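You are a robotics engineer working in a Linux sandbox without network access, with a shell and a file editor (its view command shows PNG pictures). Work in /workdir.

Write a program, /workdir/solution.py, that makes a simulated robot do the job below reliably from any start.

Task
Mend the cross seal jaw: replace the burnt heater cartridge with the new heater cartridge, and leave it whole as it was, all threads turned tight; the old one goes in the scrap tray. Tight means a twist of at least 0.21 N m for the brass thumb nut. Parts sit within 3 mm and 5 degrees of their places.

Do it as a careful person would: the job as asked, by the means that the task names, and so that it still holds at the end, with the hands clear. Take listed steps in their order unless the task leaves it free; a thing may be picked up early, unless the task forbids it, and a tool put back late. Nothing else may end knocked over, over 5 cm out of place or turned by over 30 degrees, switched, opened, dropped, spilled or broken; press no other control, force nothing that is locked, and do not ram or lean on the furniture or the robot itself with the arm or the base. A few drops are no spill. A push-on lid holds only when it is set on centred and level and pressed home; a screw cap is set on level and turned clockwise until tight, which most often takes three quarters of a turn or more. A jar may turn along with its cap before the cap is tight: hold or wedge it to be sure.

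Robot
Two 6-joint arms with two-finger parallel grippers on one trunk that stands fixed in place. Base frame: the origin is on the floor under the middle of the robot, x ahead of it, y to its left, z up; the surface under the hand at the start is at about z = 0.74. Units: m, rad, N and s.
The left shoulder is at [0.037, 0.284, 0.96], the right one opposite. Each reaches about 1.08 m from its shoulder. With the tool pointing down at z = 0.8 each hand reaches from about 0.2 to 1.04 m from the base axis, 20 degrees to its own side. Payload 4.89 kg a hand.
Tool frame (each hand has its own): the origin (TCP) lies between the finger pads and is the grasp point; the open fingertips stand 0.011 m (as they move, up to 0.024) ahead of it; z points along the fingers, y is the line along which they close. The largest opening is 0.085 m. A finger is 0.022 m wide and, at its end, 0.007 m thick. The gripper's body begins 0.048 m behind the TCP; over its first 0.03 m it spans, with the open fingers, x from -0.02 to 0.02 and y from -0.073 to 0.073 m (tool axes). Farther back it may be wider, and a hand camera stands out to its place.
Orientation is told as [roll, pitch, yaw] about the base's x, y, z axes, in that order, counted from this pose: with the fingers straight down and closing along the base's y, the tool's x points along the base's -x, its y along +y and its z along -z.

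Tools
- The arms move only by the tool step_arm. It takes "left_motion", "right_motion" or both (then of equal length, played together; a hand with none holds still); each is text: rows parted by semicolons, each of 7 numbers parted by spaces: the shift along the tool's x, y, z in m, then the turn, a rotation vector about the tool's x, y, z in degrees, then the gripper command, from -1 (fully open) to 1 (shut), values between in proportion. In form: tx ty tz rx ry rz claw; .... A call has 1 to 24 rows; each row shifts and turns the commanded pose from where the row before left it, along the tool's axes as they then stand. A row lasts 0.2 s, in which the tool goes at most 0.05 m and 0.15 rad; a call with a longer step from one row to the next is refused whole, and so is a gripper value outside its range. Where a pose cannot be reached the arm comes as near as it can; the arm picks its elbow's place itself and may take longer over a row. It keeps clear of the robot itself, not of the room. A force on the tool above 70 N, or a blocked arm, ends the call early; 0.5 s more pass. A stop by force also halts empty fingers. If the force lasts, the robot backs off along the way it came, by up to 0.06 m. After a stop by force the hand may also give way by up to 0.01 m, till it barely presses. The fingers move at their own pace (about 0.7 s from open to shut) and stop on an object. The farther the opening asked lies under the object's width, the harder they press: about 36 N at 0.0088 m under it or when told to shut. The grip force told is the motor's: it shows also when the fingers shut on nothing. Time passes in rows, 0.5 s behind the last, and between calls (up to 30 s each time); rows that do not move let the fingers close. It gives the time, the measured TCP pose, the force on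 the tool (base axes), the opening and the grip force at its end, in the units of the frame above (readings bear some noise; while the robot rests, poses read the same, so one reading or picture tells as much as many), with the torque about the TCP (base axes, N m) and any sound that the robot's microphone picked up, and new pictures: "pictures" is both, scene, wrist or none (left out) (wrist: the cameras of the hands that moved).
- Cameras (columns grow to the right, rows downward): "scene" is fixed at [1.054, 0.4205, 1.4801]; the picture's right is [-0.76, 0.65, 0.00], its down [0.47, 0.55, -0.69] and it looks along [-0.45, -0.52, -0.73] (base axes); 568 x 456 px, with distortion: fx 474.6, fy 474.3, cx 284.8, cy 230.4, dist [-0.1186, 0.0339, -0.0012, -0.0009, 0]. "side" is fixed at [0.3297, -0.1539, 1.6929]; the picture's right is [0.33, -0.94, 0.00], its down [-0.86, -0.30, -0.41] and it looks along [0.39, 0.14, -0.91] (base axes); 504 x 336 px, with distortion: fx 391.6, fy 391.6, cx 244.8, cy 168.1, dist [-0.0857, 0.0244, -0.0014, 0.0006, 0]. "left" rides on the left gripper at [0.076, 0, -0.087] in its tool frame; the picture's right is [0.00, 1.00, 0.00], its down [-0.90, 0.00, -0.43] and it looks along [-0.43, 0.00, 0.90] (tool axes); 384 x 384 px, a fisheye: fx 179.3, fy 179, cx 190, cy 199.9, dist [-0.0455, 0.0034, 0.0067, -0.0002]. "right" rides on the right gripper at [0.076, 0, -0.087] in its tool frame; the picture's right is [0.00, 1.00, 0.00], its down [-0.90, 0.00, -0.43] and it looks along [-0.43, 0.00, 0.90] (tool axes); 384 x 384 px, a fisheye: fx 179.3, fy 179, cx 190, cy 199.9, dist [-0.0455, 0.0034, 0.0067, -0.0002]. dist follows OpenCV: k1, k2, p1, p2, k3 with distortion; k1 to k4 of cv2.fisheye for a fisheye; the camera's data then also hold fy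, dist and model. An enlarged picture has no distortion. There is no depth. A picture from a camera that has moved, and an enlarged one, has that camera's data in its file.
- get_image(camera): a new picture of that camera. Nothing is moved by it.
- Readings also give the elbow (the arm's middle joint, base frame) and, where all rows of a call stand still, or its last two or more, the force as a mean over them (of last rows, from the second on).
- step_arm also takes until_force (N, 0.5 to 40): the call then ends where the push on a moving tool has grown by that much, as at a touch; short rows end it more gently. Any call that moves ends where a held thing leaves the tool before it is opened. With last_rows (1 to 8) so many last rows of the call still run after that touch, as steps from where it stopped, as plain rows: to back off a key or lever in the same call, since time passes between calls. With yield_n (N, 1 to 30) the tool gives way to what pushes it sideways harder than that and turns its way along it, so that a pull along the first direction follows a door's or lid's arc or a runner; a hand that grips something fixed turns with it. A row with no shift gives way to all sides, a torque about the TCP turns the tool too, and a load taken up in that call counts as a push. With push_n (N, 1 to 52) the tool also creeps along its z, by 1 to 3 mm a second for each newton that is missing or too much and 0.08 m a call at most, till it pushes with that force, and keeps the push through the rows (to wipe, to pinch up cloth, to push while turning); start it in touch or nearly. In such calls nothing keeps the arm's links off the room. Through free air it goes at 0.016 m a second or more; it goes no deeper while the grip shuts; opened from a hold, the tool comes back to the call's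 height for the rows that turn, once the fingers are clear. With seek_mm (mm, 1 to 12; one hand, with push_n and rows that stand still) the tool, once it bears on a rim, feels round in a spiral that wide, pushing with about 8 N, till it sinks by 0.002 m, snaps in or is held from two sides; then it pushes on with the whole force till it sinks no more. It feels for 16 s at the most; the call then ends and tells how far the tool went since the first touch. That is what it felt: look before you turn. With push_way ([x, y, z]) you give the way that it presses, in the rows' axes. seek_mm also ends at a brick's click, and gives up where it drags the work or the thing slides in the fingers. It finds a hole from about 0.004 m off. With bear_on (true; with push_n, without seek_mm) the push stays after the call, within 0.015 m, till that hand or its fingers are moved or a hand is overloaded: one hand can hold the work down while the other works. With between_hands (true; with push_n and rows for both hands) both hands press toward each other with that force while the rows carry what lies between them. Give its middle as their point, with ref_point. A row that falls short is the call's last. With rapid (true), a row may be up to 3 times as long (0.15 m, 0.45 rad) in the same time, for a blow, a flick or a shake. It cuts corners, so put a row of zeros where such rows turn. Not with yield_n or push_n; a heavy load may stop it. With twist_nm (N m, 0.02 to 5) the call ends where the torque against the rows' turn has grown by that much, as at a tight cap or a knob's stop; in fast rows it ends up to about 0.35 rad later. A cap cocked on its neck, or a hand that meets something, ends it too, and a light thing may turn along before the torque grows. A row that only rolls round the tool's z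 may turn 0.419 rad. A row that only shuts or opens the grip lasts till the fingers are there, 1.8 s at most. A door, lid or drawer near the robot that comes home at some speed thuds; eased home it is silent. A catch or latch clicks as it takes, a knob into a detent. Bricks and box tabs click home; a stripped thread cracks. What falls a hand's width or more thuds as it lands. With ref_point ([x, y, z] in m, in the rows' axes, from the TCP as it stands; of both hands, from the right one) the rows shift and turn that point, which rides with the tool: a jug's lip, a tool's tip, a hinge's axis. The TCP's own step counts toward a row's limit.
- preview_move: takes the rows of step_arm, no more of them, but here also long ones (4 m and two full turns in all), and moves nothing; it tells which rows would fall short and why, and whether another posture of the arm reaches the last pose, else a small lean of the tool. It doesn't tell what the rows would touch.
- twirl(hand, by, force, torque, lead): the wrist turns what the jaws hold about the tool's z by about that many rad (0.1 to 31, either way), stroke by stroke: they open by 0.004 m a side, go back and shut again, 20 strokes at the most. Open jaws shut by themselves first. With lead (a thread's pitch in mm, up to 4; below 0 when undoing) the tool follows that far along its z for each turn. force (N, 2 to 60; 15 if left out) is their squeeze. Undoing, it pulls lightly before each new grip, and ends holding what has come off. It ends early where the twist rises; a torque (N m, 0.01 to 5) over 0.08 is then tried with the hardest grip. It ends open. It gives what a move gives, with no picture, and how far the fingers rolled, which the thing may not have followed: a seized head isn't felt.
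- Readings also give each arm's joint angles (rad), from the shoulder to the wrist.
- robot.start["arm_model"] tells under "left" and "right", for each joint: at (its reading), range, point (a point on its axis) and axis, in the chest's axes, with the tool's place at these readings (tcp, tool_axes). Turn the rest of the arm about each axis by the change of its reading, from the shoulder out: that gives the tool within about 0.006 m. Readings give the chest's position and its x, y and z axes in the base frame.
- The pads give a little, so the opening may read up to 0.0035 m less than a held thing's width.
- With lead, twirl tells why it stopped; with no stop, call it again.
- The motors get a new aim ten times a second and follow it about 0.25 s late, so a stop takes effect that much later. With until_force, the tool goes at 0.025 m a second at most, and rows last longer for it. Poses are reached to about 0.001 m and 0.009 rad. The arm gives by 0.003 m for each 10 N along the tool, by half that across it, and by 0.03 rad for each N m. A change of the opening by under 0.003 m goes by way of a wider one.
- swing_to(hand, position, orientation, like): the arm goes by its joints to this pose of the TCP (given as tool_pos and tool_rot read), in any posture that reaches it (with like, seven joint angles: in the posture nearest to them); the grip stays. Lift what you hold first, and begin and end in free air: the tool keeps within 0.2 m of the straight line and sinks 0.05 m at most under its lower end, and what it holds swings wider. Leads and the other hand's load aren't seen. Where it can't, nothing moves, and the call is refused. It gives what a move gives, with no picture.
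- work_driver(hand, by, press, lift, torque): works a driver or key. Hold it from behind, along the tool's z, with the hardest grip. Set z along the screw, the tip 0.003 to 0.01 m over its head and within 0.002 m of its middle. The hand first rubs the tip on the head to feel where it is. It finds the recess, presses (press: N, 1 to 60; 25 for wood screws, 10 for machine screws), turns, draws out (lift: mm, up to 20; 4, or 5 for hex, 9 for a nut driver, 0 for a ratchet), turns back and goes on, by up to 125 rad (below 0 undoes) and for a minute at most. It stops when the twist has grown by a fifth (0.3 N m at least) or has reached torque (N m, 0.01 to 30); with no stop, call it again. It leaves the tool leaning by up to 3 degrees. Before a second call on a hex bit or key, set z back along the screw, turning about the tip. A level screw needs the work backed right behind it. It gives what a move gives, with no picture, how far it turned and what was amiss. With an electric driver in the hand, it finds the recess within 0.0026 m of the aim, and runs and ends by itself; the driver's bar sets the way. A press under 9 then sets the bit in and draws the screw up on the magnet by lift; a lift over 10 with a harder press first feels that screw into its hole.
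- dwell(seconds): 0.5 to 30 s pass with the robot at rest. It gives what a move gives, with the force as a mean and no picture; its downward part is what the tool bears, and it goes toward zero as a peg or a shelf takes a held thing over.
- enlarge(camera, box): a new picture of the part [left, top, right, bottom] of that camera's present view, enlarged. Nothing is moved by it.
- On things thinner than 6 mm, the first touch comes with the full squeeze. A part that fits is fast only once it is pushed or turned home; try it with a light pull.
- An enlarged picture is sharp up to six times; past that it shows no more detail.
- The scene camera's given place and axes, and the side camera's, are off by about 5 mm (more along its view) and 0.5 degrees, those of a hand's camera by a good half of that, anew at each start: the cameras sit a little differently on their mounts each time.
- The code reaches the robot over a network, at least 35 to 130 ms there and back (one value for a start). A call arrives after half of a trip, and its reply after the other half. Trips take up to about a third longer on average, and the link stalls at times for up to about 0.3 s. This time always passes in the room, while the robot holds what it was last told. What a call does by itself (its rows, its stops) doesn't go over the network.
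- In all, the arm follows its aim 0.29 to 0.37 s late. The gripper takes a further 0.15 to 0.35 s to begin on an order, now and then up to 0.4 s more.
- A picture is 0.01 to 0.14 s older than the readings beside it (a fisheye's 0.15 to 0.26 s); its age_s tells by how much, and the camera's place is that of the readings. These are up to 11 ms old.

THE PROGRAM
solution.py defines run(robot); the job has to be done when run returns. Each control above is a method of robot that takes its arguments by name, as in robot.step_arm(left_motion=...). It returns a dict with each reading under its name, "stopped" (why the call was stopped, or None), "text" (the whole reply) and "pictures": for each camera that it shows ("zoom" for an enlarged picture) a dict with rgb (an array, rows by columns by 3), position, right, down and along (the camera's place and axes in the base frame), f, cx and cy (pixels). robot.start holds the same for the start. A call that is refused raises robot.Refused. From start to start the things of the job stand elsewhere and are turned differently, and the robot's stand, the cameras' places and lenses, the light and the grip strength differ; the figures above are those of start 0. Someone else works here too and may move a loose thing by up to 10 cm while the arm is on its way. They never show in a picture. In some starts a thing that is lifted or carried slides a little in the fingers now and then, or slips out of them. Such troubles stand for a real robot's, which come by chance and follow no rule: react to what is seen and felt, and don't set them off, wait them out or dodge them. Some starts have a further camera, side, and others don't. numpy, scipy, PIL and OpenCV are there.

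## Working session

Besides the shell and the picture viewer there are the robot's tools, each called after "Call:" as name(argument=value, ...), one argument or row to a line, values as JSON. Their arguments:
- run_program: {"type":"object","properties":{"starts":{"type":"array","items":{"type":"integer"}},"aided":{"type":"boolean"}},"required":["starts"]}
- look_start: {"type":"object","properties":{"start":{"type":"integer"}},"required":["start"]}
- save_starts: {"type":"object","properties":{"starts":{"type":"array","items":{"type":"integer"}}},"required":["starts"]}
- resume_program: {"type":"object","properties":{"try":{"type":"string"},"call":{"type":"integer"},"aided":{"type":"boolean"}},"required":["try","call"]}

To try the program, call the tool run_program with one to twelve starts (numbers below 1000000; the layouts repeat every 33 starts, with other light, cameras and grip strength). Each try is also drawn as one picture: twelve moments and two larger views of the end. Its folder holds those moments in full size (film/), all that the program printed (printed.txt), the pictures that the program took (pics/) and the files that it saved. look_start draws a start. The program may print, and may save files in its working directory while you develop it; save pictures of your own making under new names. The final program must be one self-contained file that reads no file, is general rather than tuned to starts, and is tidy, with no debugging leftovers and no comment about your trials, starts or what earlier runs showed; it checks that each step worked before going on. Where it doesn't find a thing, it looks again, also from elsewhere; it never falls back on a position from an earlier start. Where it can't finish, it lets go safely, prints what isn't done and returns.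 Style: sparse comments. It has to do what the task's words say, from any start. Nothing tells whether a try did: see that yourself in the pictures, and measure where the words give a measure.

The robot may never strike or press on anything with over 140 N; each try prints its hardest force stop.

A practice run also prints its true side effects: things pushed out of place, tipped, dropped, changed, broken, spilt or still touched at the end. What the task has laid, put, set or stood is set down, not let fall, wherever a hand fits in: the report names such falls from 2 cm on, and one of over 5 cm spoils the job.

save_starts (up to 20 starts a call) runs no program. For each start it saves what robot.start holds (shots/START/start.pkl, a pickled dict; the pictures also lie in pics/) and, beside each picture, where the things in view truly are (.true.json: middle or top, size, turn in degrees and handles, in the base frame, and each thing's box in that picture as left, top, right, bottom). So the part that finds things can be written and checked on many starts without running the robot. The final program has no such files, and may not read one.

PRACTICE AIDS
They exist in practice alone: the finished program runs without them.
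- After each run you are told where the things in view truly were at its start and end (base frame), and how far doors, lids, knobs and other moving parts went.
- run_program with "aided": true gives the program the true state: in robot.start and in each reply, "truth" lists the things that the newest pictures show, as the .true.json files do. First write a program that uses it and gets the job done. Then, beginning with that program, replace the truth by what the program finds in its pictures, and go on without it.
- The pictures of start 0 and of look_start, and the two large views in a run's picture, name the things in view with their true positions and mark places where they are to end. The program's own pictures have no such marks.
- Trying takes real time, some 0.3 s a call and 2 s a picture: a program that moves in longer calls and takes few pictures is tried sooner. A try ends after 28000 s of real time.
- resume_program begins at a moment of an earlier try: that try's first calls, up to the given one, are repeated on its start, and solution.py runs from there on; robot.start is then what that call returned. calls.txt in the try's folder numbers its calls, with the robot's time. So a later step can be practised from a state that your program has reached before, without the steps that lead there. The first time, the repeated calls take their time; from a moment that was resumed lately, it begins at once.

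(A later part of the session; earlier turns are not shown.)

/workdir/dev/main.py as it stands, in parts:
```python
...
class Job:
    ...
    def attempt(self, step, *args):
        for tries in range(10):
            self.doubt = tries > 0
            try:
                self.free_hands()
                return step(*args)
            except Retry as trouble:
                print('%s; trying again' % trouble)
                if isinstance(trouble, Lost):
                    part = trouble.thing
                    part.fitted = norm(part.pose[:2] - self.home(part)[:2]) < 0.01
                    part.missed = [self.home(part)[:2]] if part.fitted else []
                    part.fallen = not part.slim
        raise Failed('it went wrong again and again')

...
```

```bash
cd /workdir; for f in runs/039_*/log.txt; do echo "## $f"; grep "LAID\|PRINT\|felt\|nudged\|stood\|STOP\|lifted" $f | grep -v "was laid" | sed "s/array//g; s/; trying again//; s/  */ /g; s/{'name[^[]*//; s/, 'size.*'tilt'/ tilt/; s/, 'foot.*//" | cut -c1-120 | head -32; done
```

```text
## runs/039_start1002/log.txt
 150.4 lifted thumb nut w 0.0292 off [ 0.1 -0. 25.8] in hand [ 0.3 -0.2 17.4] tilt 0
 161.0 LAID thumb nut (0.021050883424834008, 0.006741843158171869) (([20.9, 6.1, 61. ]), 0)
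 223.4 felt thumb nut [616.2 61.7 792.9 0. ] [0.618, 0.061, 0.801] tilt: 0
 240.0 lifted thumb nut w 0.0289 off [ 0.5 0. 25.2] in hand [-0.5 -0.1 16.3] tilt 0
 277.6 stood thumb nut fallen False [704.9 108.8 740. 25.2] (([705., 109., 748.]), 0, -80.0)
 292.8 lifted thumb nut w 0.0285 off [-0.4 0. 26.7] in hand [-1.3 0.1 18.5] tilt 1
 389.4 lifted thumb nut w 0.03 off [-0.1 0. 27.2] in hand [-0.3 -0.1 18.3] tilt 0
 400.8 LAID thumb nut (-0.0002607561756023599, np.float64(-0.045102063636384526)) (([ 0.3, -60.3, 15. ]), 90)
 428.9 lifted thumb nut w 0.0296 off [-0.1 -0. 24.2] in hand [-4.2 0.1 9.3] tilt 90
 468.0 lifted thumb nut w 0.0294 off [ 0.7 0. 26.9] in hand [-3. -0.3 19. ] tilt 90
 483.9 stood thumb nut fallen True [699. 355. 736. 86.4] (([700., 369., 748.]), 0, 71.0)
 515.4 stood thumb nut fallen False [700.7 368.2 740. -3.6] (([700., 368., 748.]), 0, 71.0)
 530.2 lifted thumb nut w 0.0288 off [-0.1 0. 26. ] in hand [-0.3 -0.2 17.6] tilt 0
 556.4 lifted ceramic bush w 0.0218 off [ 0.5 -0. 27. ] in hand [-0.2 -0.4 18.9] tilt 0
 567.9 LAID ceramic bush (0.054526141022737534, np.float64(0.03663091352651066)) (([53.9, 37. , 22. ]), 0)
 624.6 felt ceramic bush [661.4 45.7 754. 0. ] [0.659, 0.044, 0.762] tilt: 0
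 641.5 lifted ceramic bush w 0.022 off [-0.9 0. 24.2] in hand [ 2.6 -0.4 15.9] tilt 0
 665.9 stood ceramic bush fallen False [687.1 -70.8 740. 25.2] (([687., -71., 748.]), 0, 25.0)
 679.6 lifted ceramic bush w 0.0219 off [-0.4 -0. 26.2] in hand [-1.3 0.6 18.1] tilt 0
 706.4 lifted ceramic bush w 0.0221 off [-0.5 -0. 27. ] in hand [-0.9 0.1 19.1] tilt 0
 714.0 LAID ceramic bush (-0.023543077622025992, -0.003980038806230398) (([-22.5, -2.9, 61. ]), 0)
 776.3 felt ceramic bush [589.7 97.1 792.8 0. ] [0.59, 0.096, 0.801] tilt: 0
 793.1 lifted ceramic bush w 0.0221 off [ 0. -0. 24.] in hand [-1. -0.2 15.9] tilt 0
 816.9 stood ceramic bush fallen False [500.6 44. 740. -64.9] (([501., 44., 748.]), 0, -65.0)
 830.5 lifted ceramic bush w 0.0218 off [ 0.6 -0. 26.7] in hand [-0.2 0.2 18.9] tilt 0
## runs/039_start1009/log.txt
 151.2 lifted thumb nut w 0.0299 off [ 0.2 0. 26. ] in hand [ 0.1 0.1 17.7] tilt 0
 161.2 LAID thumb nut (0.02605166123206832, -0.0035461807541959465) (([26. , -3.7, 61. ]), 0)
 220.3 felt thumb nut [810.8 91.8 792.9 0. ] [0.81, 0.091, 0.801] tilt: 0
 234.8 lifted thumb nut w 0.0294 off [ 0.3 -0. 23.6] in hand [ 0.2 0.2 15.1] tilt 0
 271.3 stood thumb nut fallen False [736.1 20.2 740. 44.4] (([736., 20., 748.]), 0, -37.0)
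 287.6 lifted thumb nut w 0.0294 off [-0.5 -0. 26.2] in hand [-1.3 0.2 17.7] tilt 1
 382.9 lifted thumb nut w 0.0298 off [-0.3 0. 25.8] in hand [ 0.9 -0.2 17.5] tilt 0
 394.1 LAID thumb nut (0.0014424470030324418, np.float64(-0.044794276960649436)) (([ 1.3, -60.4, 15. ]), 90)
 430.1 lifted thumb nut w 0.0294 off [-0.1 0. 23.9] in hand [-3.1 -0.4 9.2] tilt 90
 471.5 lifted thumb nut w 0.0298 off [ 0.2 -0. 26.1] in hand [-3. -0.2 18.4] tilt 90
 486.2 stood thumb nut fallen True [602.4 356.3 736. 85.8] (([604., 370., 748.]), 0, 66.0)
 518.0 stood thumb nut fallen False [602.4 369.2 740. -4.2] (([603., 369., 748.]), 0, 67.0)
 533.0 lifted thumb nut w 0.029 off [-0.4 0. 26.2] in hand [-0.6 0.4 17.9] tilt 0
 558.8 lifted ceramic bush w 0.022 off [ 0.5 -0. 26.6] in hand [ 0.6 -0.2 18.6] tilt 0
 569.2 LAID ceramic bush (-0.05875012568118405, np.float64(0.03630846054408375)) (([-55.4, 34.8, 22. ]), 0)
 737.5 felt ceramic bush [1079.2 -3.6 740. 0. ] [0.842, 0.063, 0.798] tilt: 0
 861.0 felt ceramic bush None [0.842, 0.063, 0.798] tilt: 0
## runs/039_start997/log.txt
 156.3 lifted thumb nut w 0.0293 off [-0.6 0. 25.7] in hand [-0.5 -0.1 18.2] tilt 0
 167.2 LAID thumb nut (-0.011960401298572513, -0.007625008737334564) (([-12. , -7.1, 61. ]), 0)
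 224.9 felt thumb nut [868.8 142.2 793. 0. ] [0.868, 0.142, 0.801] tilt: 0
 243.6 lifted thumb nut w 0.0292 off [ 1.2 0. 23.6] in hand [-0. -0.5 15.6] tilt 0
 248.3 STOP stopped in row 7 (left hand): the held thing left the tool; the commanded pose is now the measured one
 249.8 PRINT the thumb nut slipped out of the fingers
 306.9 lifted thumb nut w 0.0295 off [-1.3 -0. 26.1] in hand [-2. -0. 17.7] tilt 180
 336.2 STOP stopped in row 17 (left hand): the held thing left the tool; the commanded pose is now the measured one
 337.8 PRINT the thumb nut slipped out of the fingers
 395.2 lifted thumb nut w 0.0294 off [ 0.1 -0. 25.8] in hand [-0.4 0.5 17. ] tilt 180
 426.3 lifted thumb nut w 0.0294 off [ 3.4 0. 28. ] in hand [-0.7 0.4 20.6] tilt 180
 440.2 stood thumb nut fallen True [600.8 305.1 736. 80.6] (([602., 314., 754.]), 90, -9.0)
 469.9 lifted thumb nut w 0.0288 off [ 0.3 -0. 27. ] in hand [-2.9 0.4 19.3] tilt 90
 482.8 stood thumb nut fallen True [602.1 306.5 736. 80.6] (([604., 320., 748.]), 0, 35.0)
 514.2 stood thumb nut fallen False [605.2 320.1 740. -9.4] (([604., 320., 748.]), 0, 35.0)
 532.1 lifted thumb nut w 0.029 off [-0.8 -0. 26.6] in hand [-0.6 0.1 17.6] tilt 0
 634.7 lifted thumb nut w 0.0299 off [-0.1 -0. 24.9] in hand [-0.2 0.1 17. ] tilt 0
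 647.2 LAID thumb nut (-0.0462780006187498, np.float64(-0.03990682527788144)) (([-44.4, -40.5, 22. ]), 0)
 692.4 felt thumb nut [833.1 172.2 754.1 0. ] [0.831, 0.171, 0.762] tilt: 0
 711.0 lifted thumb nut w 0.03 off [ 0.7 -0. 23.3] in hand [ 2.9 0.2 15. ] tilt 0
 748.8 stood thumb nut fallen False [764. 180.9 740. -83.7] (([764., 181., 748.]), 0, -24.0)
 764.1 lifted thumb nut w 0.0299 off [-0.1 -0. 25.5] in hand [ 0.1 0.4 16.8] tilt 0
 788.8 lifted ceramic bush w 0.0222 off [-0.7 0. 26.4] in hand [-0.8 -0.3 18.4] tilt 0
 800.7 LAID ceramic bush (-0.0018013233243181423, np.float64(0.034419114264863875)) (([-3.5, 34.9, 22. ]), 0)
 871.9 felt ceramic bush [912.9 140.2 753.9 0. ] [0.912, 0.138, 0.762] tilt: 0
 891.2 lifted ceramic bush w 0.022 off [ 0.2 -0. 25.8] in hand [ 1.6 -0.2 17.1] tilt 0
 915.9 stood ceramic bush fallen False [859.8 299.5 740. 6.4] (([859., 300., 748.]), 0, 6.0)
 932.2 lifted ceramic bush w 0.0221 off [-1.4 0. 26.1] in hand [-1. 0.2 17.8] tilt 0
 958.6 lifted ceramic bush w 0.022 off [ 0. 0. 26.5] in hand [-0.1 0.1 18.1] tilt 0
 966.3 LAID ceramic bush (-0.005022208656219777, -0.006337164448904428) (([-5. , -7.6, 61. ]), 0)
1030.4 felt ceramic bush [866.9 136.3 792.8 0. ] [0.868, 0.135, 0.801] tilt: 0
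1046.5 lifted ceramic bush w 0.0219 off [-0.2 0. 24.7] in hand [-1.7 0. 16.1] tilt 1
```

```bash
cd /workdir; wc -l dev/main.py; sed -n 1,420p dev/main.py
```

```text
1136 dev/main.py
"""Replaces the heater cartridge of a cross seal jaw.

A pose is x, y, z, yaw in the base frame, with z at the thing's underside.
"""
from collections import namedtuple
from contextlib import suppress
from itertools import permutations

import cv2
import numpy as np
from scipy import ndimage
from scipy.spatial.transform import Rotation as Rot

TABLE = 0.74
HOVER = TABLE + 0.13
LOW = TABLE + 0.044
CAMERA = np.array([0.076, 0, -0.087])
DOWN = np.diag([-1.0, 1.0, -1.0])
TIP = 0.0239
REACH = 0.915
APART = 0.22
BLOCK_TOP = 0.036
STUD = 0.068
STUD_TOP = 0.08
THREAD = 0.0082
PITCH = 0.00125
STROKE = 5.9
TWIST = 0.35
BACK, FORTH, ASIDE = np.array([[0, -0.48, 0], [0, 1.09, 0], [0.8, 0, 0]])
PROBES = [(0, 0), (1.7, 0), (-1.7, 0), (0.9, 1.5), (-0.9, -1.5), (0.9, -1.5), (-0.9, 1.5),
          (3.4, 0), (-3.4, 0), (2.6, 1.5), (-2.6, -1.5), (2.6, -1.5), (-2.6, 1.5)]
CELL = 0.005
GRID = np.stack(np.meshgrid(np.arange(0.35, 1.1, CELL), np.arange(-0.45, 0.65, CELL), [TABLE], indexing='ij'), -1)[:, :, 0]
VANTAGES = [(0.70, 0.12, 1.06), (0.82, 0.20, 1.05), (0.72, -0.08, 1.05), (0.76, 0.38, 1.05), (0.56, 0.15, 1.05)]

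norm = np.linalg.norm


class Failed(Exception):
    """The job cannot go on."""


class Retry(Exception):
    """A step went wrong and may be begun again."""


class Lost(Retry):
    """A part did not stay in the hand."""

    def __init__(self, thing, how):
        super().__init__('the %s %s' % (thing.name, how))
        self.thing = thing


def rz(angle):
    return Rot.from_rotvec([0, 0, angle]).as_matrix()


def nearest(angle, to=0.0, period=np.pi):
    return to + (angle - to + period / 2) % period - period / 2


def placed(points, pose):
    return points @ rz(pose[3]).T + pose[:3]


def among(cells, point):
    return (norm(cells[..., :2] - point[:2], axis=-1) < CELL).any()


def box(length, width, low, high):
    return np.array([[x * length / 2, y * width / 2, z] for x in (-1, 1) for y in (-1, 1) for z in (low, high)])


def drum(radius, low, high):
    t = np.linspace(0, 2 * np.pi, 40, endpoint=False)
    return np.vstack([np.c_[radius * np.cos(t), radius * np.sin(t), np.full(40, z)] for z in (low, high)])


def roller(radius, length):
    return drum(radius, -length / 2, length / 2)[:, ::-1] + [0, 0, radius]


# body is the convex shape seen in that colour, to within blur; grip is the TCP's height over the underside
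Kind = namedtuple('Kind', 'colour body length width height grip blur', defaults=[0.0012])
JAW = Kind('red', box(0.22, 0.09, 0.0045, 0.012), 0.22, 0.09, 0.012, 0.046)
TRAY = Kind('orange', box(0.178, 0.118, 0.003, 0.031), 0.18, 0.12, 0.032, None, 0.002)
NUT = Kind('brass', drum(0.0148, 0.006, 0.017), 0.03, 0.03, 0.017, 0.026)
BUSH = Kind('grey', drum(0.011, 0.0005, 0.0155), 0.022, 0.022, 0.016, 0.0265)
BAR = Kind('grey', box(0.16, 0.034, 0.0135, 0.014), 0.16, 0.034, 0.017, 0.0265)
NEW = Kind('grey', roller(0.0054, 0.0945) + [0, 0, 0.0006], 0.1, 0.012, 0.012, 0.0256, 0.002)
BURNT = Kind('dark', roller(0.0058, 0.08), 0.1, 0.012, 0.012, 0.0256, 0.002)
NUT_ON_EDGE = Kind('brass', roller(0.0148, 0.011), 0.011, 0.03, 0.03, 0.033)
BUSH_ON_EDGE = Kind('grey', roller(0.011, 0.016), 0.016, 0.022, 0.022, 0.0295)
BAR_ON_EDGE = Kind('grey', box(0.16, 0.015, 0.0335, 0.034), 0.16, 0.017, 0.034, 0.042, 0.002)


class Thing:
    def __init__(self, name, kind, home=None, fitted=False, on_edge=None):
        self.name, self.kind, self.fitted, self.on_edge = name, kind, fitted, on_edge
        self.home = None if home is None else np.array(home)
        self.pose, self.askew, self.fallen, self.missed = None, False, False, []
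        self.slim = kind.width < 0.02

    def goes_low(self):
        """A cartridge is held by the very fingertips, so it is carried just over the block and round the studs."""
        return self.slim and not self.askew

    def misses_at(self, pose):
        return sum(norm(pose[:2] - place) < 0.008 for place in self.missed)

    def distance(self, points):
        """From the thing's footprint."""
        local = np.abs((points - self.pose[:3]) @ rz(self.pose[3]))[..., :2]
        return norm(np.maximum(local - [self.kind.length / 2, self.kind.width / 2], 0), axis=-1)


# Seeing

class View:
    def __init__(self, pic, hand):
        self.pic, self.pos, self.rot, self.width = pic, hand.pos, hand.rot, hand.width
        self.rgb = pic['rgb'].astype(np.float32) + 4
        self.set_mount(hand.mount)
        if hand.wood is None:
            hand.wood = np.median(self.rgb[60:220, 100:280], (0, 1))
        tint = np.log(self.rgb / hand.wood)
        table = np.ptp(tint, axis=-1) < 0.15
        self.wood = np.median(self.rgb[table], 0) if table.mean() > 0.1 else hand.wood

    def set_mount(self, mount):
        self.calibrated = mount.any()
        self.eye = self.pos + self.rot @ (CAMERA + mount[:3])
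        self.axes = Rot.from_rotvec(self.rot @ mount[3:]).apply([self.pic[k] for k in ('right', 'down', 'along')])

    def pixels(self, points):
        pic = self.pic
        x, y, z = np.moveaxis((points - self.eye) @ self.axes.T, -1, 0)
        if pic.get('model') == 'fisheye':
            r = np.hypot(x, y) + 1e-9
            t = np.arctan2(r, z)
            k = t * np.polyval([*pic['dist'][::-1], 1], t * t) / r
        else:
            k = 1 / np.maximum(z, 1e-3)
        return np.stack([pic['f'] * k * x + pic['cx'], pic.get('fy', pic['f']) * k * y + pic['cy']], -1)

    def sees(self, points):
        """Which points lie in the picture and not behind the fingers."""
        uv = self.pixels(points)
        ok = ((uv > 2) & (uv < np.array(self.rgb.shape[1::-1]) - 3)).all(-1)
        if self.pic.get('model') == 'fisheye':
            ok &= np.hypot(uv[..., 0] - self.pic['cx'], uv[..., 1] - self.pic['cy']) < 0.97 * self.pic['f']
        eye = (self.eye - self.pos) @ self.rot
        x, y, z = np.moveaxis((points - self.eye) @ self.rot, -1, 0)
        x = np.minimum(x, -1e-9)
        enter = (0.0125 - eye[0]) / x
        leave = np.minimum(np.minimum((-0.012 - eye[0]) / x, 1), (0.025 - eye[2]) / np.maximum(z, 1e-9))
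        depth = eye[2] + enter * z
        between = (np.abs(eye[1] + leave * y) < self.width / 2 - 0.001) & (depth > -0.025)
        return ok & ((enter > 1) | (depth > 0.026) | between)

    def likeness(self, colour):
        """About 1 where a pixel has that colour and 0 on the table."""
        r, g, b = np.moveaxis(self.rgb / self.wood, -1, 0)
        red, yellow, grey = (r - g) / (r + g) / 0.25, (g - b) / (g + b) / 0.22, (b - r) / (b + r) / 0.19
        dark = (0.8 - (r + g + b) / 3) / 0.4
        value = {'red': red - np.maximum(yellow, 0),
                 'orange': np.minimum(red * 1.5, yellow * 1.5),
                 'brass': yellow - np.maximum(2 * red - 0.8, 0),
                 'grey': grey,
                 'dark': dark,
                 'any': np.max([red, yellow, grey], 0)}[colour]
        return np.clip(value, -0.2, 1.2)

    @staticmethod
    def sample(image, uv):
        uv = uv.astype(np.float32)
        return cv2.remap(image, uv[..., 0], uv[..., 1], cv2.INTER_LINEAR, borderMode=cv2.BORDER_REPLICATE)


def outline(view, body, pose):
    """Points of a convex body along its outline in the picture, and the outward directions there."""
    uv = view.pixels(placed(body, pose))
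    hull = cv2.convexHull(uv.astype(np.float32), returnPoints=False)[:, 0]
    after = np.roll(hull, -1)
    side = uv[after] - uv[hull]
    length = norm(side, axis=1) + 1e-9
    end = np.cumsum(length)
    at = np.linspace(0, end[-1], 160, endpoint=False)
    i = np.searchsorted(end, at)
    back = ((end[i] - at) / length[i])[:, None]
    return back * body[hull[i]] + (1 - back) * body[after[i]], side[i][:, ::-1] * [1, -1] / length[i, None]


def behind_jaw(points, eye):
    """Which points of the plate the parts above it may hide, in the jaw's frame."""
    hit = np.zeros(len(points), bool)
    for z in np.arange(0.014, 0.09, 0.006):
        x, y, _ = np.abs(points + (eye - points) * ((z - points[:, 2]) / (eye[2] - points[:, 2]))[:, None]).T
        hit |= (x < 0.09) & (y < 0.023) if z < 0.055 else np.hypot(x - STUD, y) < 0.018
    return hit


class Edges:
    """Where a thing's colour ends in a picture, searched within span of its expected outline."""

    def __init__(self, view, kind, pose, span):
        points, normal = outline(view, kind.body, pose)
        seen = view.sees(placed(points, pose))
        if kind is JAW:
            seen &= ~behind_jaw(points, (view.eye - pose[:3]) @ rz(pose[3]))
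        if kind is BUSH:
            seen &= points[:, 2] > 0.015  # its glossy wall mirrors the table
        uv = view.pixels(placed(points, pose))
        scale = view.pic['f'] / ((pose[:3] - view.eye) @ view.axes[2])
        reach = np.clip(span * scale, 2.5, 60)
        steps = np.arange(-reach - 2, reach + 2.01, 0.5)
        across = view.sample(view.likeness(kind.colour), uv[:, None] + normal[:, None] * steps[:, None])
        fall = -ndimage.gaussian_filter1d(across, 2.0, axis=1, order=1, mode='nearest')
        best = 4 + np.argmax(fall[:, 4:-4] * (1 - 0.4 * (steps[4:-4] / reach) ** 2), 1)
        a, b, c = (fall[np.arange(len(best)), best + k] for k in (-1, 0, 1))
        shift = steps[best] + np.clip(0.25 * (c - a) / np.maximum(2 * b - a - c, 1e-6), -0.5, 0.5)
        good = seen & (b > 0.035)
        axis = np.diff(view.pixels(placed(np.array([[0, 0, 0], [0.01, 0, 0]]), pose)), axis=0)[0]
        ends = [normal @ axis * way > 0.7 * norm(axis) for way in (-1, 1) if kind.length > 3 * kind.width]
        self.ends = [end[good] / max(end.sum(), 1) for end in ends]
        self.view, self.expected = view, max(seen.sum(), 60)
        self.points, self.found, self.normal = points[good], (uv + normal * shift[:, None])[good], normal[good] / scale

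    def miss(self, pose):
        return ((self.view.pixels(placed(self.points, pose)) - self.found) * self.normal).sum(1)

    def quality(self, pose, within):
        """The share of the outline that fits; of a long thing both ends must fit too."""
        miss = np.abs(self.miss(pose))
        return min([(miss < within).sum() / self.expected] + [2 * end @ (miss < 2 * within) for end in self.ends])


def solve(residual, x, scale, spread):
    """Robust Gauss-Newton; spread is how far from zero each unknown is expected to lie."""
    prior = (0.001 / np.array(spread)) ** 2
    for _ in range(4):
        r = residual(x)
        jac = np.stack([residual(x + d) - r for d in np.eye(len(x)) * 1e-5], 1) / 1e-5
        weighed = jac.T / (1 + (r / scale) ** 2)
        x = x - np.linalg.solve(weighed @ jac + np.diag(prior), weighed @ r + prior * x)
    return x


def fit(view, kind, pose):
    """Lays the thing's outline on the picture: gives its pose and the share of the outline that fits."""
    turn = 1e-6 if kind.length == kind.width else 1
    z, height = pose[2], 1e-7 if view.calibrated or kind.width < 0.05 else 0.003
    for span in (0.008, 0.005, 0.003, 0.002):
        found = Edges(view, kind, pose, span)
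        pose = pose + solve(lambda x: found.miss(pose + x), np.zeros(4), span / 3, [0.02, 0.02, height, turn])
    return np.array([*pose[:2], z, pose[3]]), Edges(view, kind, pose, 2 * kind.blur).quality(pose, kind.blur)


def best_fit(view, kind, pose):
    turns = np.linspace(-1.3, 1.3, 7) if kind.length < kind.width else [0]
    best = max((fit(view, kind, pose + [0, 0, 0, turn]) for turn in turns), key=lambda result: result[1])
    for x, y, turn in np.vstack([np.zeros(3), np.eye(3), -np.eye(3), [[0, 0, 2], [0, 0, -2]]]):
        if best[1] < 0.9:
            start = best[0] if best[1] > 0.3 else pose
            start = np.r_[placed(np.array([x, y, 0]) * 0.005, start), start[3] + 0.1 * turn * (kind.length > kind.width)]
            best = max(best, fit(view, kind, start), key=lambda result: result[1])
    best[0][3] = nearest(best[0][3], pose[3])
    return best


def calibrate(views, pose):
    """How the camera sits on its mount, from several views of the jaw's plate."""
    def misses(x):
        for view in views:
            view.set_mount(x[4:])
        return np.concatenate([edges.miss(pose + x[:4]) for edges in found])

    x = np.zeros(10)
    for span in (0.008, 0.005, 0.003, 0.002, 0.002):
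        found = [Edges(view, JAW, pose + x[:4], span) for view in views]
        x = solve(misses, x, span / 4, [1, 1, 1e-7, 1] + [0.003] * 3 + [0.005] * 3)
    misses(x)
    return x[4:], pose + x[:4], min(edges.quality(pose + x[:4], 0.0007) for edges in found)


def candidates(view, kind, centre, half, level=TABLE):
    """Places where a patch of the thing's shape and colour stands out, as (score, pose)."""
    cell = 0.004 if kind.width > 0.05 else 0.0025
    t = np.arange(-half, half, cell)
    grid = np.stack(np.meshgrid(centre[0] + t, centre[1] + t, [level + 0.7 * kind.height], indexing='ij'), -1)[:, :, 0]
    uv, seen = view.pixels(grid), view.sees(grid).astype(np.float32)
    own, other, grey = (np.clip(view.sample(view.likeness(c), uv), 0, 1) * seen for c in (kind.colour, 'any', 'grey'))
    around = np.maximum(own, (1 if kind is JAW else 0.5 if level == TABLE else 0.2) * other) + 0.3 * (1 - seen)

    def mean(image, mask):
        return cv2.filter2D(image, -1, (mask / mask.sum()).astype(np.float32), borderType=cv2.BORDER_CONSTANT)

    n = int((np.hypot(kind.length, kind.width) / 2 + 0.02) / cell)
    x, y = np.mgrid[-n:n + 1, -n:n + 1] * cell
    is_round = kind.length == kind.width
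    gap = 0.008 if kind.width > 0.05 else 0.003
    best, angle = np.zeros_like(own), np.zeros_like(own)
    for yaw in [0] if is_round else np.radians(np.arange(-90, 90, 6)):
        u, v = x * np.cos(yaw) + y * np.sin(yaw), y * np.cos(yaw) - x * np.sin(yaw)
        along, aside = np.abs(u) - kind.length / 2, np.abs(v) - kind.width / 2
        out = np.hypot(u, v) - kind.width / 2 if is_round else np.maximum(along, aside)
        rim = (out > gap) & (out < gap + 0.008)
        inside = mean(own, (out < 0) & (out > -0.02))
        ends = along > aside
        sides = [mean(around, rim & part) for part in (ends & (u > 0), ends & (u < 0), ~ends & (v > 0), ~ends & (v < 0))]
        score = inside - 0.5 * np.max(sides, 0) - 0.5 * np.mean(sides, 0)
        angle[score > best] = yaw
        best = np.maximum(best, score)
    best *= mean(grey + 0.7 * (1 - seen), np.ones((int(0.1 / cell),) * 2)) < 0.55
    peaks = np.argwhere((best == ndimage.maximum_filter(best, int(max(0.03, kind.length / 2) / cell))) & (best > 0.2))
    return [(best[i, j], np.array([*grid[i, j, :2], TABLE, angle[i, j]])) for i, j in peaks]


# Moving

class Hand:
    def __init__(self, robot, side):
        self.robot, self.side = robot, side
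        self.sign = 1 if side == 'left' else -1
        self.base, self.rest = np.array([0.06, 0.42 * self.sign]), np.array([0.48, 0.36 * self.sign, 1.05])
        self.mount, self.wood, self.lens = np.zeros(6), None, None
        self.held, self.offset, self.claw = None, np.zeros(3), -1.0
        self.yaw, self.lean = 0.0, np.zeros(3)
        self.read(robot.start)
        self.take_measured()

    def read(self, reply):
        self.pos = np.array(reply[self.side + '_tool_pos'])
        self.rot = Rot.from_euler('xyz', reply[self.side + '_tool_rot']).as_matrix() @ DOWN
        self.force = np.array(reply.get(self.side + '_mean force', reply[self.side + '_ft_force']))
        self.width = reply[self.side + '_width']
        self.wrist = reply[self.side + '_joint angles'][-1]
        self.stopped = reply.get('stopped') or ''
        self.aim_lost = 'measured' in self.stopped or 'out of reach' in reply.get('text', '')

    def measured_yaw(self, near):
        return nearest(np.arctan2(-self.rot[0, 1], self.rot[1, 1]), near, 2 * np.pi)

    def take_measured(self):
        self.aim, self.axes, self.yaw = self.pos.copy(), self.rot.copy(), self.measured_yaw(self.yaw)

    def radius(self, point):
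        return norm(np.asarray(point)[..., :2] - self.base, axis=-1)

    def across(self, point):
        """The yaw that lies square to the arm at a point."""
        return np.arctan2(*(point[:2] - self.base)[::-1]) + np.pi / 2

    def from_other(self, point):
        """The way to a point from where the other hand rests."""
        return point[..., :2] - self.rest[:2] * [1, -1]

    def beyond(self, point, spare=0.0):
        """How far a point is from being within reach with so much to spare."""
        crowded = APART + max(spare, 0) / 2 - norm(self.from_other(point), axis=-1)
        return np.maximum(np.maximum(self.radius(point) + spare - REACH, crowded), 0)

    def reaches(self, point, leaning=False):
        return self.beyond(point, -0.07 if leaning else 0) == 0

    def within_reach(self, point):
        point = np.array(point, float)
        limit = np.hypot(np.sqrt(0.812 ** 2 - (point[2] - 0.718) ** 2) + 0.1, 0.134) + 0.23 * norm(self.lean)
        point[:2] += self.from_other(point) * max(APART / norm(self.from_other(point)) - 1, 0)
        point[:2] = self.base + (point[:2] - self.base) * min(1, limit / self.radius(point))
        return point

    def play(self, rows, **options):
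        text = ';'.join(' '.join('%.6f' % v for v in (*row, self.claw)) for row in rows)
        self.read(self.robot.step_arm(**{self.side + '_motion': text}, **options))

    def go(self, point=None, yaw=None, step=0.04, turn=0.14, rest=0, **options):
        """Moves in a straight line; False if the move was stopped on the way."""
        point = self.aim if point is None else self.within_reach(point)
        yaw = self.yaw if yaw is None else yaw
        if abs(yaw - self.yaw) > 0.6 and self.axes[2, 2] < -0.999:
            self.roll(yaw - self.yaw)
        tilt = rz(-self.yaw) @ self.axes
        bend = Rot.from_matrix(tilt.T @ Rot.from_rotvec(self.lean).as_matrix() @ DOWN).as_rotvec()
        count = int(np.ceil(max(1, norm(point - self.aim) / step, (abs(yaw - self.yaw) + norm(bend)) / turn)))
        shift, swing = (point - self.aim) / count, (yaw - self.yaw) / count
        for first in range(0, count, 20):
            rows, axes = [], self.axes
            for i in range(first + 1, min(first + 20, count) + 1):
                ahead = rz(self.yaw + swing * (i - first)) @ tilt @ Rot.from_rotvec(bend * i / count).as_matrix()
                rows.append([*shift @ axes, *Rot.from_matrix(axes.T @ ahead).as_rotvec(degrees=True)])
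                axes = ahead
            done = len(rows)
            self.play(rows + [[0] * 6] * (rest if first + 20 >= count else 0), **options)
            if self.stopped:
                done = np.clip((self.pos - self.aim) @ shift / max(shift @ shift, 1e-12), 0, done)
            self.aim, self.axes, self.yaw = self.aim + shift * done, axes, self.yaw + swing * done
            short = norm(self.pos - self.aim) > 0.02
            if self.aim_lost:
                self.take_measured()
            self.check_held()
            if self.stopped or short:
                return False
        return True

    def roll(self, angle, rise=0.0, **options):
        """Turns about the tool's axis, anticlockwise from above; False if stopped on the way."""
        count = int(np.ceil(max(abs(angle), 1e-3) / 0.41))
        wrist = self.wrist
        self.play([[0, 0, -rise, 0, 0, 0]] + [[0, 0, 0, 0, 0, -np.degrees(angle / count)]] * count, **options)
        if self.stopped:
            angle = self.measured_yaw(self.yaw + self.sign * (self.wrist - wrist)) - self.yaw
        self.aim, self.axes, self.yaw = self.aim + [0, 0, rise], self.axes @ rz(-angle), self.yaw + angle
        if self.aim_lost:
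            self.take_measured()
        self.check_held()
        return not self.stopped

    def wind(self, wrist):
```

```bash
cd /workdir; sed -n 420,800p dev/main.py
```

```text
    def wind(self, wrist):
        self.roll(self.sign * (wrist - self.wrist))

    def rise(self, by, **options):
        return self.go(self.aim + [0, 0, by], **options)

    def settle(self, point, **options):
        """Goes to a point and takes out what the arm misses it by."""
        point = self.within_reach(point)
        if not self.go(point, **options):
            return False
        for _ in range(3):
            miss, slew = self.pos - point, self.measured_yaw(self.yaw) - self.yaw
            if norm(miss[:2]) < 0.0006 and abs(miss[2]) < 0.001 and abs(slew) < 0.008:
                break
            self.aim, self.axes = self.aim + 0.7 * miss, rz(0.7 * slew) @ self.axes
            self.go(point)
        return True

    def touch(self, z, force=4):
        """Sinks toward z; True if it met something before."""
        return not self.go([*self.aim[:2], z], step=0.005, until_force=force)

    def bear(self, depth=0.002):
        self.go([*self.aim[:2], self.pos[2] - depth], rest=2)

    def fingers(self, opening):
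        self.claw = 1 - 2 * min(opening, 0.085) / 0.085
        self.play([[0] * 6])
        if self.aim_lost:
            self.take_measured()

    def let_go(self):
        self.held = None
        self.fingers(self.width + 0.014)
        if self.lean.any():
            self.go(self.aim - 0.03 * self.axes[:, 2], step=0.01)
        self.go([*self.aim[:2], max(self.aim[2], HOVER)])

    def check_held(self):
        if self.held and (self.width < self.grasped - 0.004 or 'left the tool' in self.stopped):
            thing = self.held
            thing.pose = np.array([*self.pos[:2], TABLE, nearest(self.yaw)])
            self.held = None
            self.fingers(self.grasped + 0.012)
            raise Lost(thing, 'slipped out of the fingers')

    def travel(self, point, yaw=None, **options):
        """Goes to a point over the table by way of a safe height."""
        if self.aim[2] < HOVER - 0.005:
            self.go([*self.aim[:2], HOVER])
        if not self.held:
            self.claw, self.lean = -1.0, np.zeros(3)
        if not self.go(point, yaw, **options):
            self.withdraw()
            raise Retry('the way of the %s hand was blocked' % self.side)

    def withdraw(self):
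        if self.aim[2] < TABLE + 0.2:
            self.go([*self.aim[:2], TABLE + 0.2])
        self.lean = np.zeros(3)
        if norm(self.aim - self.rest) > 0.01:
            self.go(self.rest, 0)

    def lean_toward(self, point):
        """Past its plain reach the hand leans outward."""
        angle = 0 if self.reaches(point) else (self.radius(point) - REACH + 0.01) / 0.22
        self.lean = -angle * rz(self.across(point) - self.yaw)[:, 0]

    def picture(self):
        self.lens = View(self.robot.get_image(camera=self.side)['pictures'][self.side], self)
        return self.lens

    def closeup(self, centre, radius):
        lens = self.lens or self.picture()
        points = (centre + drum(radius, 0, 0.02) - self.pos) @ self.rot @ lens.rot.T + lens.pos
        uv = lens.pixels(points)
        half = min(max(np.ptp(uv, axis=0).max() / 2, 32), 130)
        middle = np.clip((uv.min(0) + uv.max(0)) / 2, half, 383 - half)
        reply = self.robot.enlarge(camera=self.side, box=[int(v) for v in (*middle - half, *middle + half)])
        return View(reply['pictures']['zoom'], self)


class Job:
    def __init__(self, robot):
        self.robot = robot
        self.left, self.right = Hand(robot, 'left'), Hand(robot, 'right')
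        self.jaw, self.tray = Thing('jaw', JAW), Thing('scrap tray', TRAY)
        self.new = Thing('new cartridge', NEW, (0, 0, 0.032))
        self.burnt = Thing('burnt cartridge', BURNT, (0, 0, 0.032), True)
        self.bar = Thing('crimp bar', BAR, (0, 0, BLOCK_TOP), True, BAR_ON_EDGE)
        self.bushes = [Thing('ceramic bush', BUSH, (x, 0, 0.05), True, BUSH_ON_EDGE) for x in (-STUD, STUD)]
        self.nuts = [Thing('thumb nut', NUT, (x, 0, 0.066), True, NUT_ON_EDGE) for x in (-STUD, STUD)]
        self.parts = [self.new, self.burnt, self.bar, *self.bushes, *self.nuts]
        self.table, self.taken = np.zeros(GRID.shape[:2], bool), []
        self.dragged, self.doubt = np.zeros(2), False

    def other(self, hand):
        return self.right if hand is self.left else self.left

    def home(self, part):
        return np.r_[placed(part.home, self.jaw.pose), self.jaw.pose[3]]

    def studs(self):
        return np.array([self.home(nut)[:2] for nut in self.nuts])

    def lying(self, but):
        return [t for t in (self.jaw, self.tray, *self.parts) if t is not but and t.pose is not None and not t.fitted]

    # Finding

    def overlook(self, hand, point):
        hand.travel(point, 0, rest=4)
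        view = hand.picture()
        other = ndimage.uniform_filter(view.sample(view.likeness('any'), view.pixels(GRID)), 2)
        self.table |= view.sees(GRID) & (other < 0.45)
        return view

    def spot(self, view, thing, tried=(), level=TABLE):
        """The likeliest place of a thing in a picture."""
        last = thing.pose
        alike = [t for t in self.parts if t is not thing and t.kind.colour == thing.kind.colour]
        lying = [t for t in alike if t in self.lying(thing)]
        fitted = [view.pixels(self.home(t)[:3] + [0, 0, 0.01]) for t in alike if t.fitted and t.kind is thing.kind]
        table = GRID[self.margin() > 0.015] if thing in self.parts else GRID
        ranked = [(score - (0 if last is None else norm(pose[:2] - last[:2])), pose)
                  for score, pose in candidates(view, thing.kind, view.pos, 0.45, level)
                  if among(table, pose)
                  and all(norm(pose[:2] - old[:2]) > 0.015 for old in tried)
                  and all(t.distance(pose[:3]) > 0.004 for t in lying)
                  and all(norm(view.pixels(pose[:3]) - uv) > 0.065 * view.pic['f'] for uv in fitted)]
        if ranked:
            pose = max(ranked, key=lambda item: item[0])[1]
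            pose[3] = nearest(pose[3], 0 if last is None else last[3])
            return pose

    def inspect(self, hand, thing, pose, over=None, shapes=None):
        """Measures a thing from close above; None if it isn't there."""
        kind = thing.kind
        point = pose[:3] if over is None else placed(over, pose)
        yaw = pose[3] if abs(pose[3]) < 1.9 else nearest(pose[3])
        if hand.held:
            self.carry(hand, point, yaw, rest=4)
        else:
            hand.travel([*point[:2], HOVER + (0.05 if kind is TRAY else 0)], yaw, rest=4)
        view = hand.closeup(pose[:3], np.hypot(kind.length, kind.width) / 2 + 0.02)
        shapes = shapes or ([kind, thing.on_edge] if thing.fallen else [kind])
        pose, quality = max((best_fit(view, shape, pose) for shape in shapes), key=lambda result: result[1])
        if quality > 0.62 and not (thing in self.parts and self.jaw.distance(pose[:3]) == 0):
            return pose

    def search(self, hand, thing):
        tried = []
        places = [] if thing.pose is None else [(*thing.pose[:2], 1.0)]
        places += [(x, y if hand is self.left else y - 0.3, z) for x, y, z in VANTAGES]
        for place in places:
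            view = self.overlook(hand, place)
            for _ in range(2):
                guess = self.spot(view, thing, tried)
                if guess is None:
                    break
                pose = self.inspect(hand, thing, guess)
                if pose is not None:
                    return pose
                tried.append(guess)

    def feel(self, hand, thing):
        """Finds a part that does not lie flat on the table: its bearing in a picture, its height by touch."""
        tried = [place for place in thing.missed if thing.misses_at(place) > 2]
        level, height = TABLE + 0.02, thing.kind.height
        for turn in (0, -np.pi, -np.pi / 2) * 2:
            hand.travel([*thing.pose[:2], 0.95], hand.across(thing.pose) + turn, rest=4)
            view = hand.closeup(thing.pose[:3], 0.16)
            pose = self.spot(view, thing, tried, level)
            if pose is None:
                continue
            top = self.height(hand, self.clear_of_block(pose))
            if top > self.ground(self.clear_of_block(pose)) + 0.008:
                nearer = (view.eye[2] - top + 0.3 * height) / (view.eye[2] - level - 0.7 * height)
                return np.r_[view.eye[:2] + nearer * (pose[:2] - view.eye[:2]), max(top - height, TABLE), nearest(pose[3])]
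            tried.append(pose)

    def on_jaw(self, pose):
        return (pose[:3] - self.jaw.pose[:3]) @ rz(self.jaw.pose[3])

    def ground(self, pose):
        """How high the shut fingers come to rest at a place if nothing loose lies there."""
        x, y, _ = self.on_jaw(pose)
        levels = [(0, np.inf, np.inf, 0), (0, JAW.length, JAW.width, JAW.height), (0, 0.18, 0.04, BLOCK_TOP)]
        levels += [(side * STUD, 0.008, 0.008, STUD_TOP) for side in (-1, 1)]
        levels += [(p.home[0], p.kind.length, p.kind.width, p.home[2] + p.kind.height) for p in self.parts if p.fitted]
        return TABLE + max(top for middle, length, width, top in levels
                           if abs(x - middle) < length / 2 + 0.011 and abs(y) < width / 2 + 0.007)

    def clear_of_block(self, pose):
        """Where the shut fingers can come down on something that lies beside the jaw's block."""
        x, y, _ = self.on_jaw(pose)
        if abs(x) < 0.1 and 0.022 < abs(y) < 0.03:
            y = np.sign(y) * 0.03
        return np.r_[placed(np.array([x, y, 0]), self.jaw.pose), pose[3]]

    def height(self, hand, pose, expected=None):
        """Feels how high the top of something is."""
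        hand.travel([*pose[:2], HOVER], nearest(pose[3], nearest(hand.yaw)))
        hand.fingers(0)
        if expected is not None:
            hand.go([*pose[:2], min(expected + TIP + 0.022, HOVER)])
        hand.touch(TABLE + TIP + 0.003, 3)
        hand.bear(0.0015)
        top = hand.pos[2] - TIP
        hand.go([*hand.aim[:2], HOVER])
        return top

    def look(self, hand, thing, over=None):
        """Brings the hand over a thing and its pose up to date."""
        thing.askew = False
        for _ in range(4):
            last = thing.pose
            pose = None if last is None else self.inspect(hand, thing, np.r_[last[:2], TABLE, last[3]], over)
            if pose is not None and norm(pose[:2] - last[:2]) < 0.006:
                thing.pose = pose
                return
            if pose is None:
                pose = self.search(hand, thing)
            if pose is None:
                break
            thing.pose = pose
        pose = self.feel(hand, thing) if thing in self.parts and thing.pose is not None else None
        if pose is None:
            raise Failed('the %s was not found' % thing.name)
        thing.pose, thing.askew = pose, True

    def find_tray(self):
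        for hand in (self.right, self.left):
            self.other(hand).withdraw()
            self.tray.pose = self.search(hand, self.tray)
            if self.tray.pose is not None:
                return
        raise Failed('the scrap tray was not found')

    def survey(self):
        self.right.withdraw()
        self.overlook(self.left, VANTAGES[1])
        self.look(self.left, self.jaw)
        views = []
        for y, z, yaw in ((0, 0, 0), (0.09, 0.03, 0), (-0.09, 0.03, 0), (0, 0.1, 0), (0, 0.1, 1.6), (0, 0, 1.6), (0, 0, -1.6)):
            self.left.travel(self.jaw.pose[:3] + [0, y, HOVER - TABLE + z], yaw, rest=5)
            views.append(self.left.closeup(self.jaw.pose[:3], 0.13))
        mount, pose, quality = calibrate(views, self.jaw.pose)
        if quality < 0.6:
            raise Retry('the views of the jaw do not agree')
        self.left.mount, self.jaw.pose = mount, pose
        self.look(self.left, self.new)

    def margin(self):
        """How far each place is from the edge of the table, as far as that has been seen."""
        table = np.any([self.table] + [thing.distance(GRID) < 0.03 for thing in self.lying(None)], 0)
        table = ndimage.binary_fill_holes(ndimage.binary_closing(np.pad(table, 3), iterations=3))
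        return ndimage.distance_transform_edt(table)[3:-3, 3:-3] * CELL

    def room(self, but):
        """How far each place on the table is from its edges and from other things."""
        taken = [norm(GRID[..., :2] - place, axis=-1) - 0.02 for place in self.taken]
        return np.min([self.margin() - 0.02] + taken + [t.distance(GRID) for t in self.lying(but)], 0)

    def free_place(self, thing, hands):
        room, best = self.room(thing), (np.inf, None)
        start = hands[0]
        cost = norm(GRID[..., :2] - start.pos[:2], axis=-1)
        for hand in hands:
            cost = cost + 20 * hand.beyond(GRID, 0.105)
        for yaw in (nearest(start.yaw), -1.2, -0.6, 0, 0.6, 1.2):
            ends = np.linspace(-0.5, 0.5, 5)[:, None] * (thing.kind.length - thing.kind.width) * rz(yaw)[:2, 0] / CELL
            clear = np.min([ndimage.shift(room, end, order=0) for end in ends], 0)
            total = cost + 8 * np.maximum(0.06 - clear, 0) + 0.02 * abs(yaw - start.yaw)
            i = np.unravel_index(total.argmin(), total.shape)
            if total[i] < best[0]:
                best = total[i], np.r_[GRID[i], yaw]
        return best[1]

    # Taking and setting down

    def close_on(self, hand, thing, width):
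        """Comes down open from above and shuts on the thing."""
        point = thing.pose[:3] + [0, 0, thing.kind.grip] + np.cross(rz(hand.yaw) @ hand.lean, [0, 0, 0.02])
        thing.askew |= hand.lean.any()
        thing.missed.append(thing.pose[:2])
        hand.fingers(width + (0.013 if hand.mount.any() else 0.026))
        hand.go([*point[:2], HOVER])
        if not thing.askew:
            hand.go(point + [0, 0, 0.028], step=0.02)
        if thing.askew or thing.fitted and thing.slim:
            hand.settle([*point[:2], hand.aim[2]])
            hand.touch(max(point[2] - 0.003, TABLE + thing.kind.grip), 3)
            hand.bear(0)
        elif not hand.settle(point + [0, 0, 0.002], step=0.005, until_force=6) or not hand.go(point):
            raise Retry('the fingers met something on the way to the %s' % thing.name)
        hand.fingers(0)
        if not (0.01 if thing.askew else width - 0.004) < hand.width < width + 0.006:
            hand.fingers(width + 0.013)
            raise Retry('the fingers missed the %s' % thing.name)
        thing.missed.clear()
        hand.offset = (thing.pose[:3] - hand.pos) @ hand.rot * [1, 0, 1]

    def draw_up(self, hand):
        """Raises the held part off the jaw, giving way to the studs."""
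        thing, start = hand.held, hand.pos[2]
        top = TABLE + STUD_TOP + thing.kind.grip + 0.004
        for _ in range(8):
            clear = hand.go([*hand.aim[:2], max(top, start)], step=0.005, until_force=11 if thing is self.bar else 7)
            if clear and hand.force[2] > -10:
                return
            hand.go([*hand.aim[:2] + hand.force[:2] * 0.00015, hand.pos[2]], rest=2)
            if hand.force[2] < -10:
                break
        hand.go([*hand.aim[:2], start], step=0.003, until_force=20)
        hand.bear(0)
        thing.pose = np.r_[hand.pos[:2], TABLE, nearest(hand.yaw)]
        hand.let_go()
        raise Lost(thing, 'is stuck')

    def hoist(self, hand, guided=True):
        if hand.held.goes_low():
            hand.go([*hand.aim[:2], LOW + hand.offset[2]], step=0.01)
        elif hand.aim[2] < HOVER - 0.005:
            if guided:
                self.draw_up(hand)
            hand.go([*hand.aim[:2], HOVER], step=0.025)

    def lift(self, hand, thing):
        hand.held, hand.grasped = thing, hand.width
        self.hoist(hand, thing.fitted or thing.askew)
        thing.fitted = False

    def grasp(self, hand, thing, width):
        hand.go(yaw=nearest(thing.pose[3], hand.yaw))
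        self.close_on(hand, thing, width)
        self.lift(hand, thing)

    def is_fast(self, hand):
        """A light pull tells whether the gripped nut is on its thread."""
        back = hand.aim
        fast = not hand.rise(0.014, step=0.002, until_force=5) or hand.force[2] < -5
        if fast:
            hand.go(back)
        return fast

    def regrip(self, hand, wrist):
        hand.fingers(NUT.width + 0.01)
        hand.wind(wrist)
        hand.fingers(0)
        if abs(hand.width - NUT.width) > 0.004:
            raise Retry('the fingers missed the thumb nut')

    def unscrew(self, hand):
        for stroke in range(12):
            hand.roll(STROKE, PITCH * STROKE / (2 * np.pi))
            if (stroke + 1) * PITCH * STROKE / (2 * np.pi) > THREAD and not self.is_fast(hand):
                return
            self.regrip(hand, -STROKE / 2)
        raise Retry('a thumb nut does not come off')

    def nudge(self, hand, thing):
        """Draws a part away from its neighbours with the fingertips on its top; a cartridge rolls half as far."""
        ways = [rz(thing.pose[3] + turn)[:, 1] for turn in np.arange(0, 6, np.pi if thing.slim else np.pi / 4)]
        room = self.room(thing) - hand.beyond(GRID, 0.035)
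        way = max(ways, key=lambda w: room[norm(GRID - thing.pose[:3] * [1, 1, 0] - 0.04 * w - [0, 0, TABLE], axis=-1) < 0.02].sum())
        start = self.clear_of_block(thing.pose)
        hand.travel([*start[:2], HOVER], start[3])
        hand.fingers(0)
        hand.touch(TABLE + TIP + 0.003, 3)
        z = hand.pos[2] - (0.004 if thing is self.bar else 0.0015)
        for stroke in [0.008] * 4 if thing.slim else [0.03]:
            hand.go([*hand.aim[:2], z], step=0.003, rest=1)
            hand.go(hand.aim + way * stroke, step=0.003, rest=1)
            hand.rise(0.006)
            hand.go(hand.aim - way * stroke / 2)

    def pick(self, hand, thing):
        """Takes a part from where it is; False if it must be looked for anew."""
        if thing.fitted:
```

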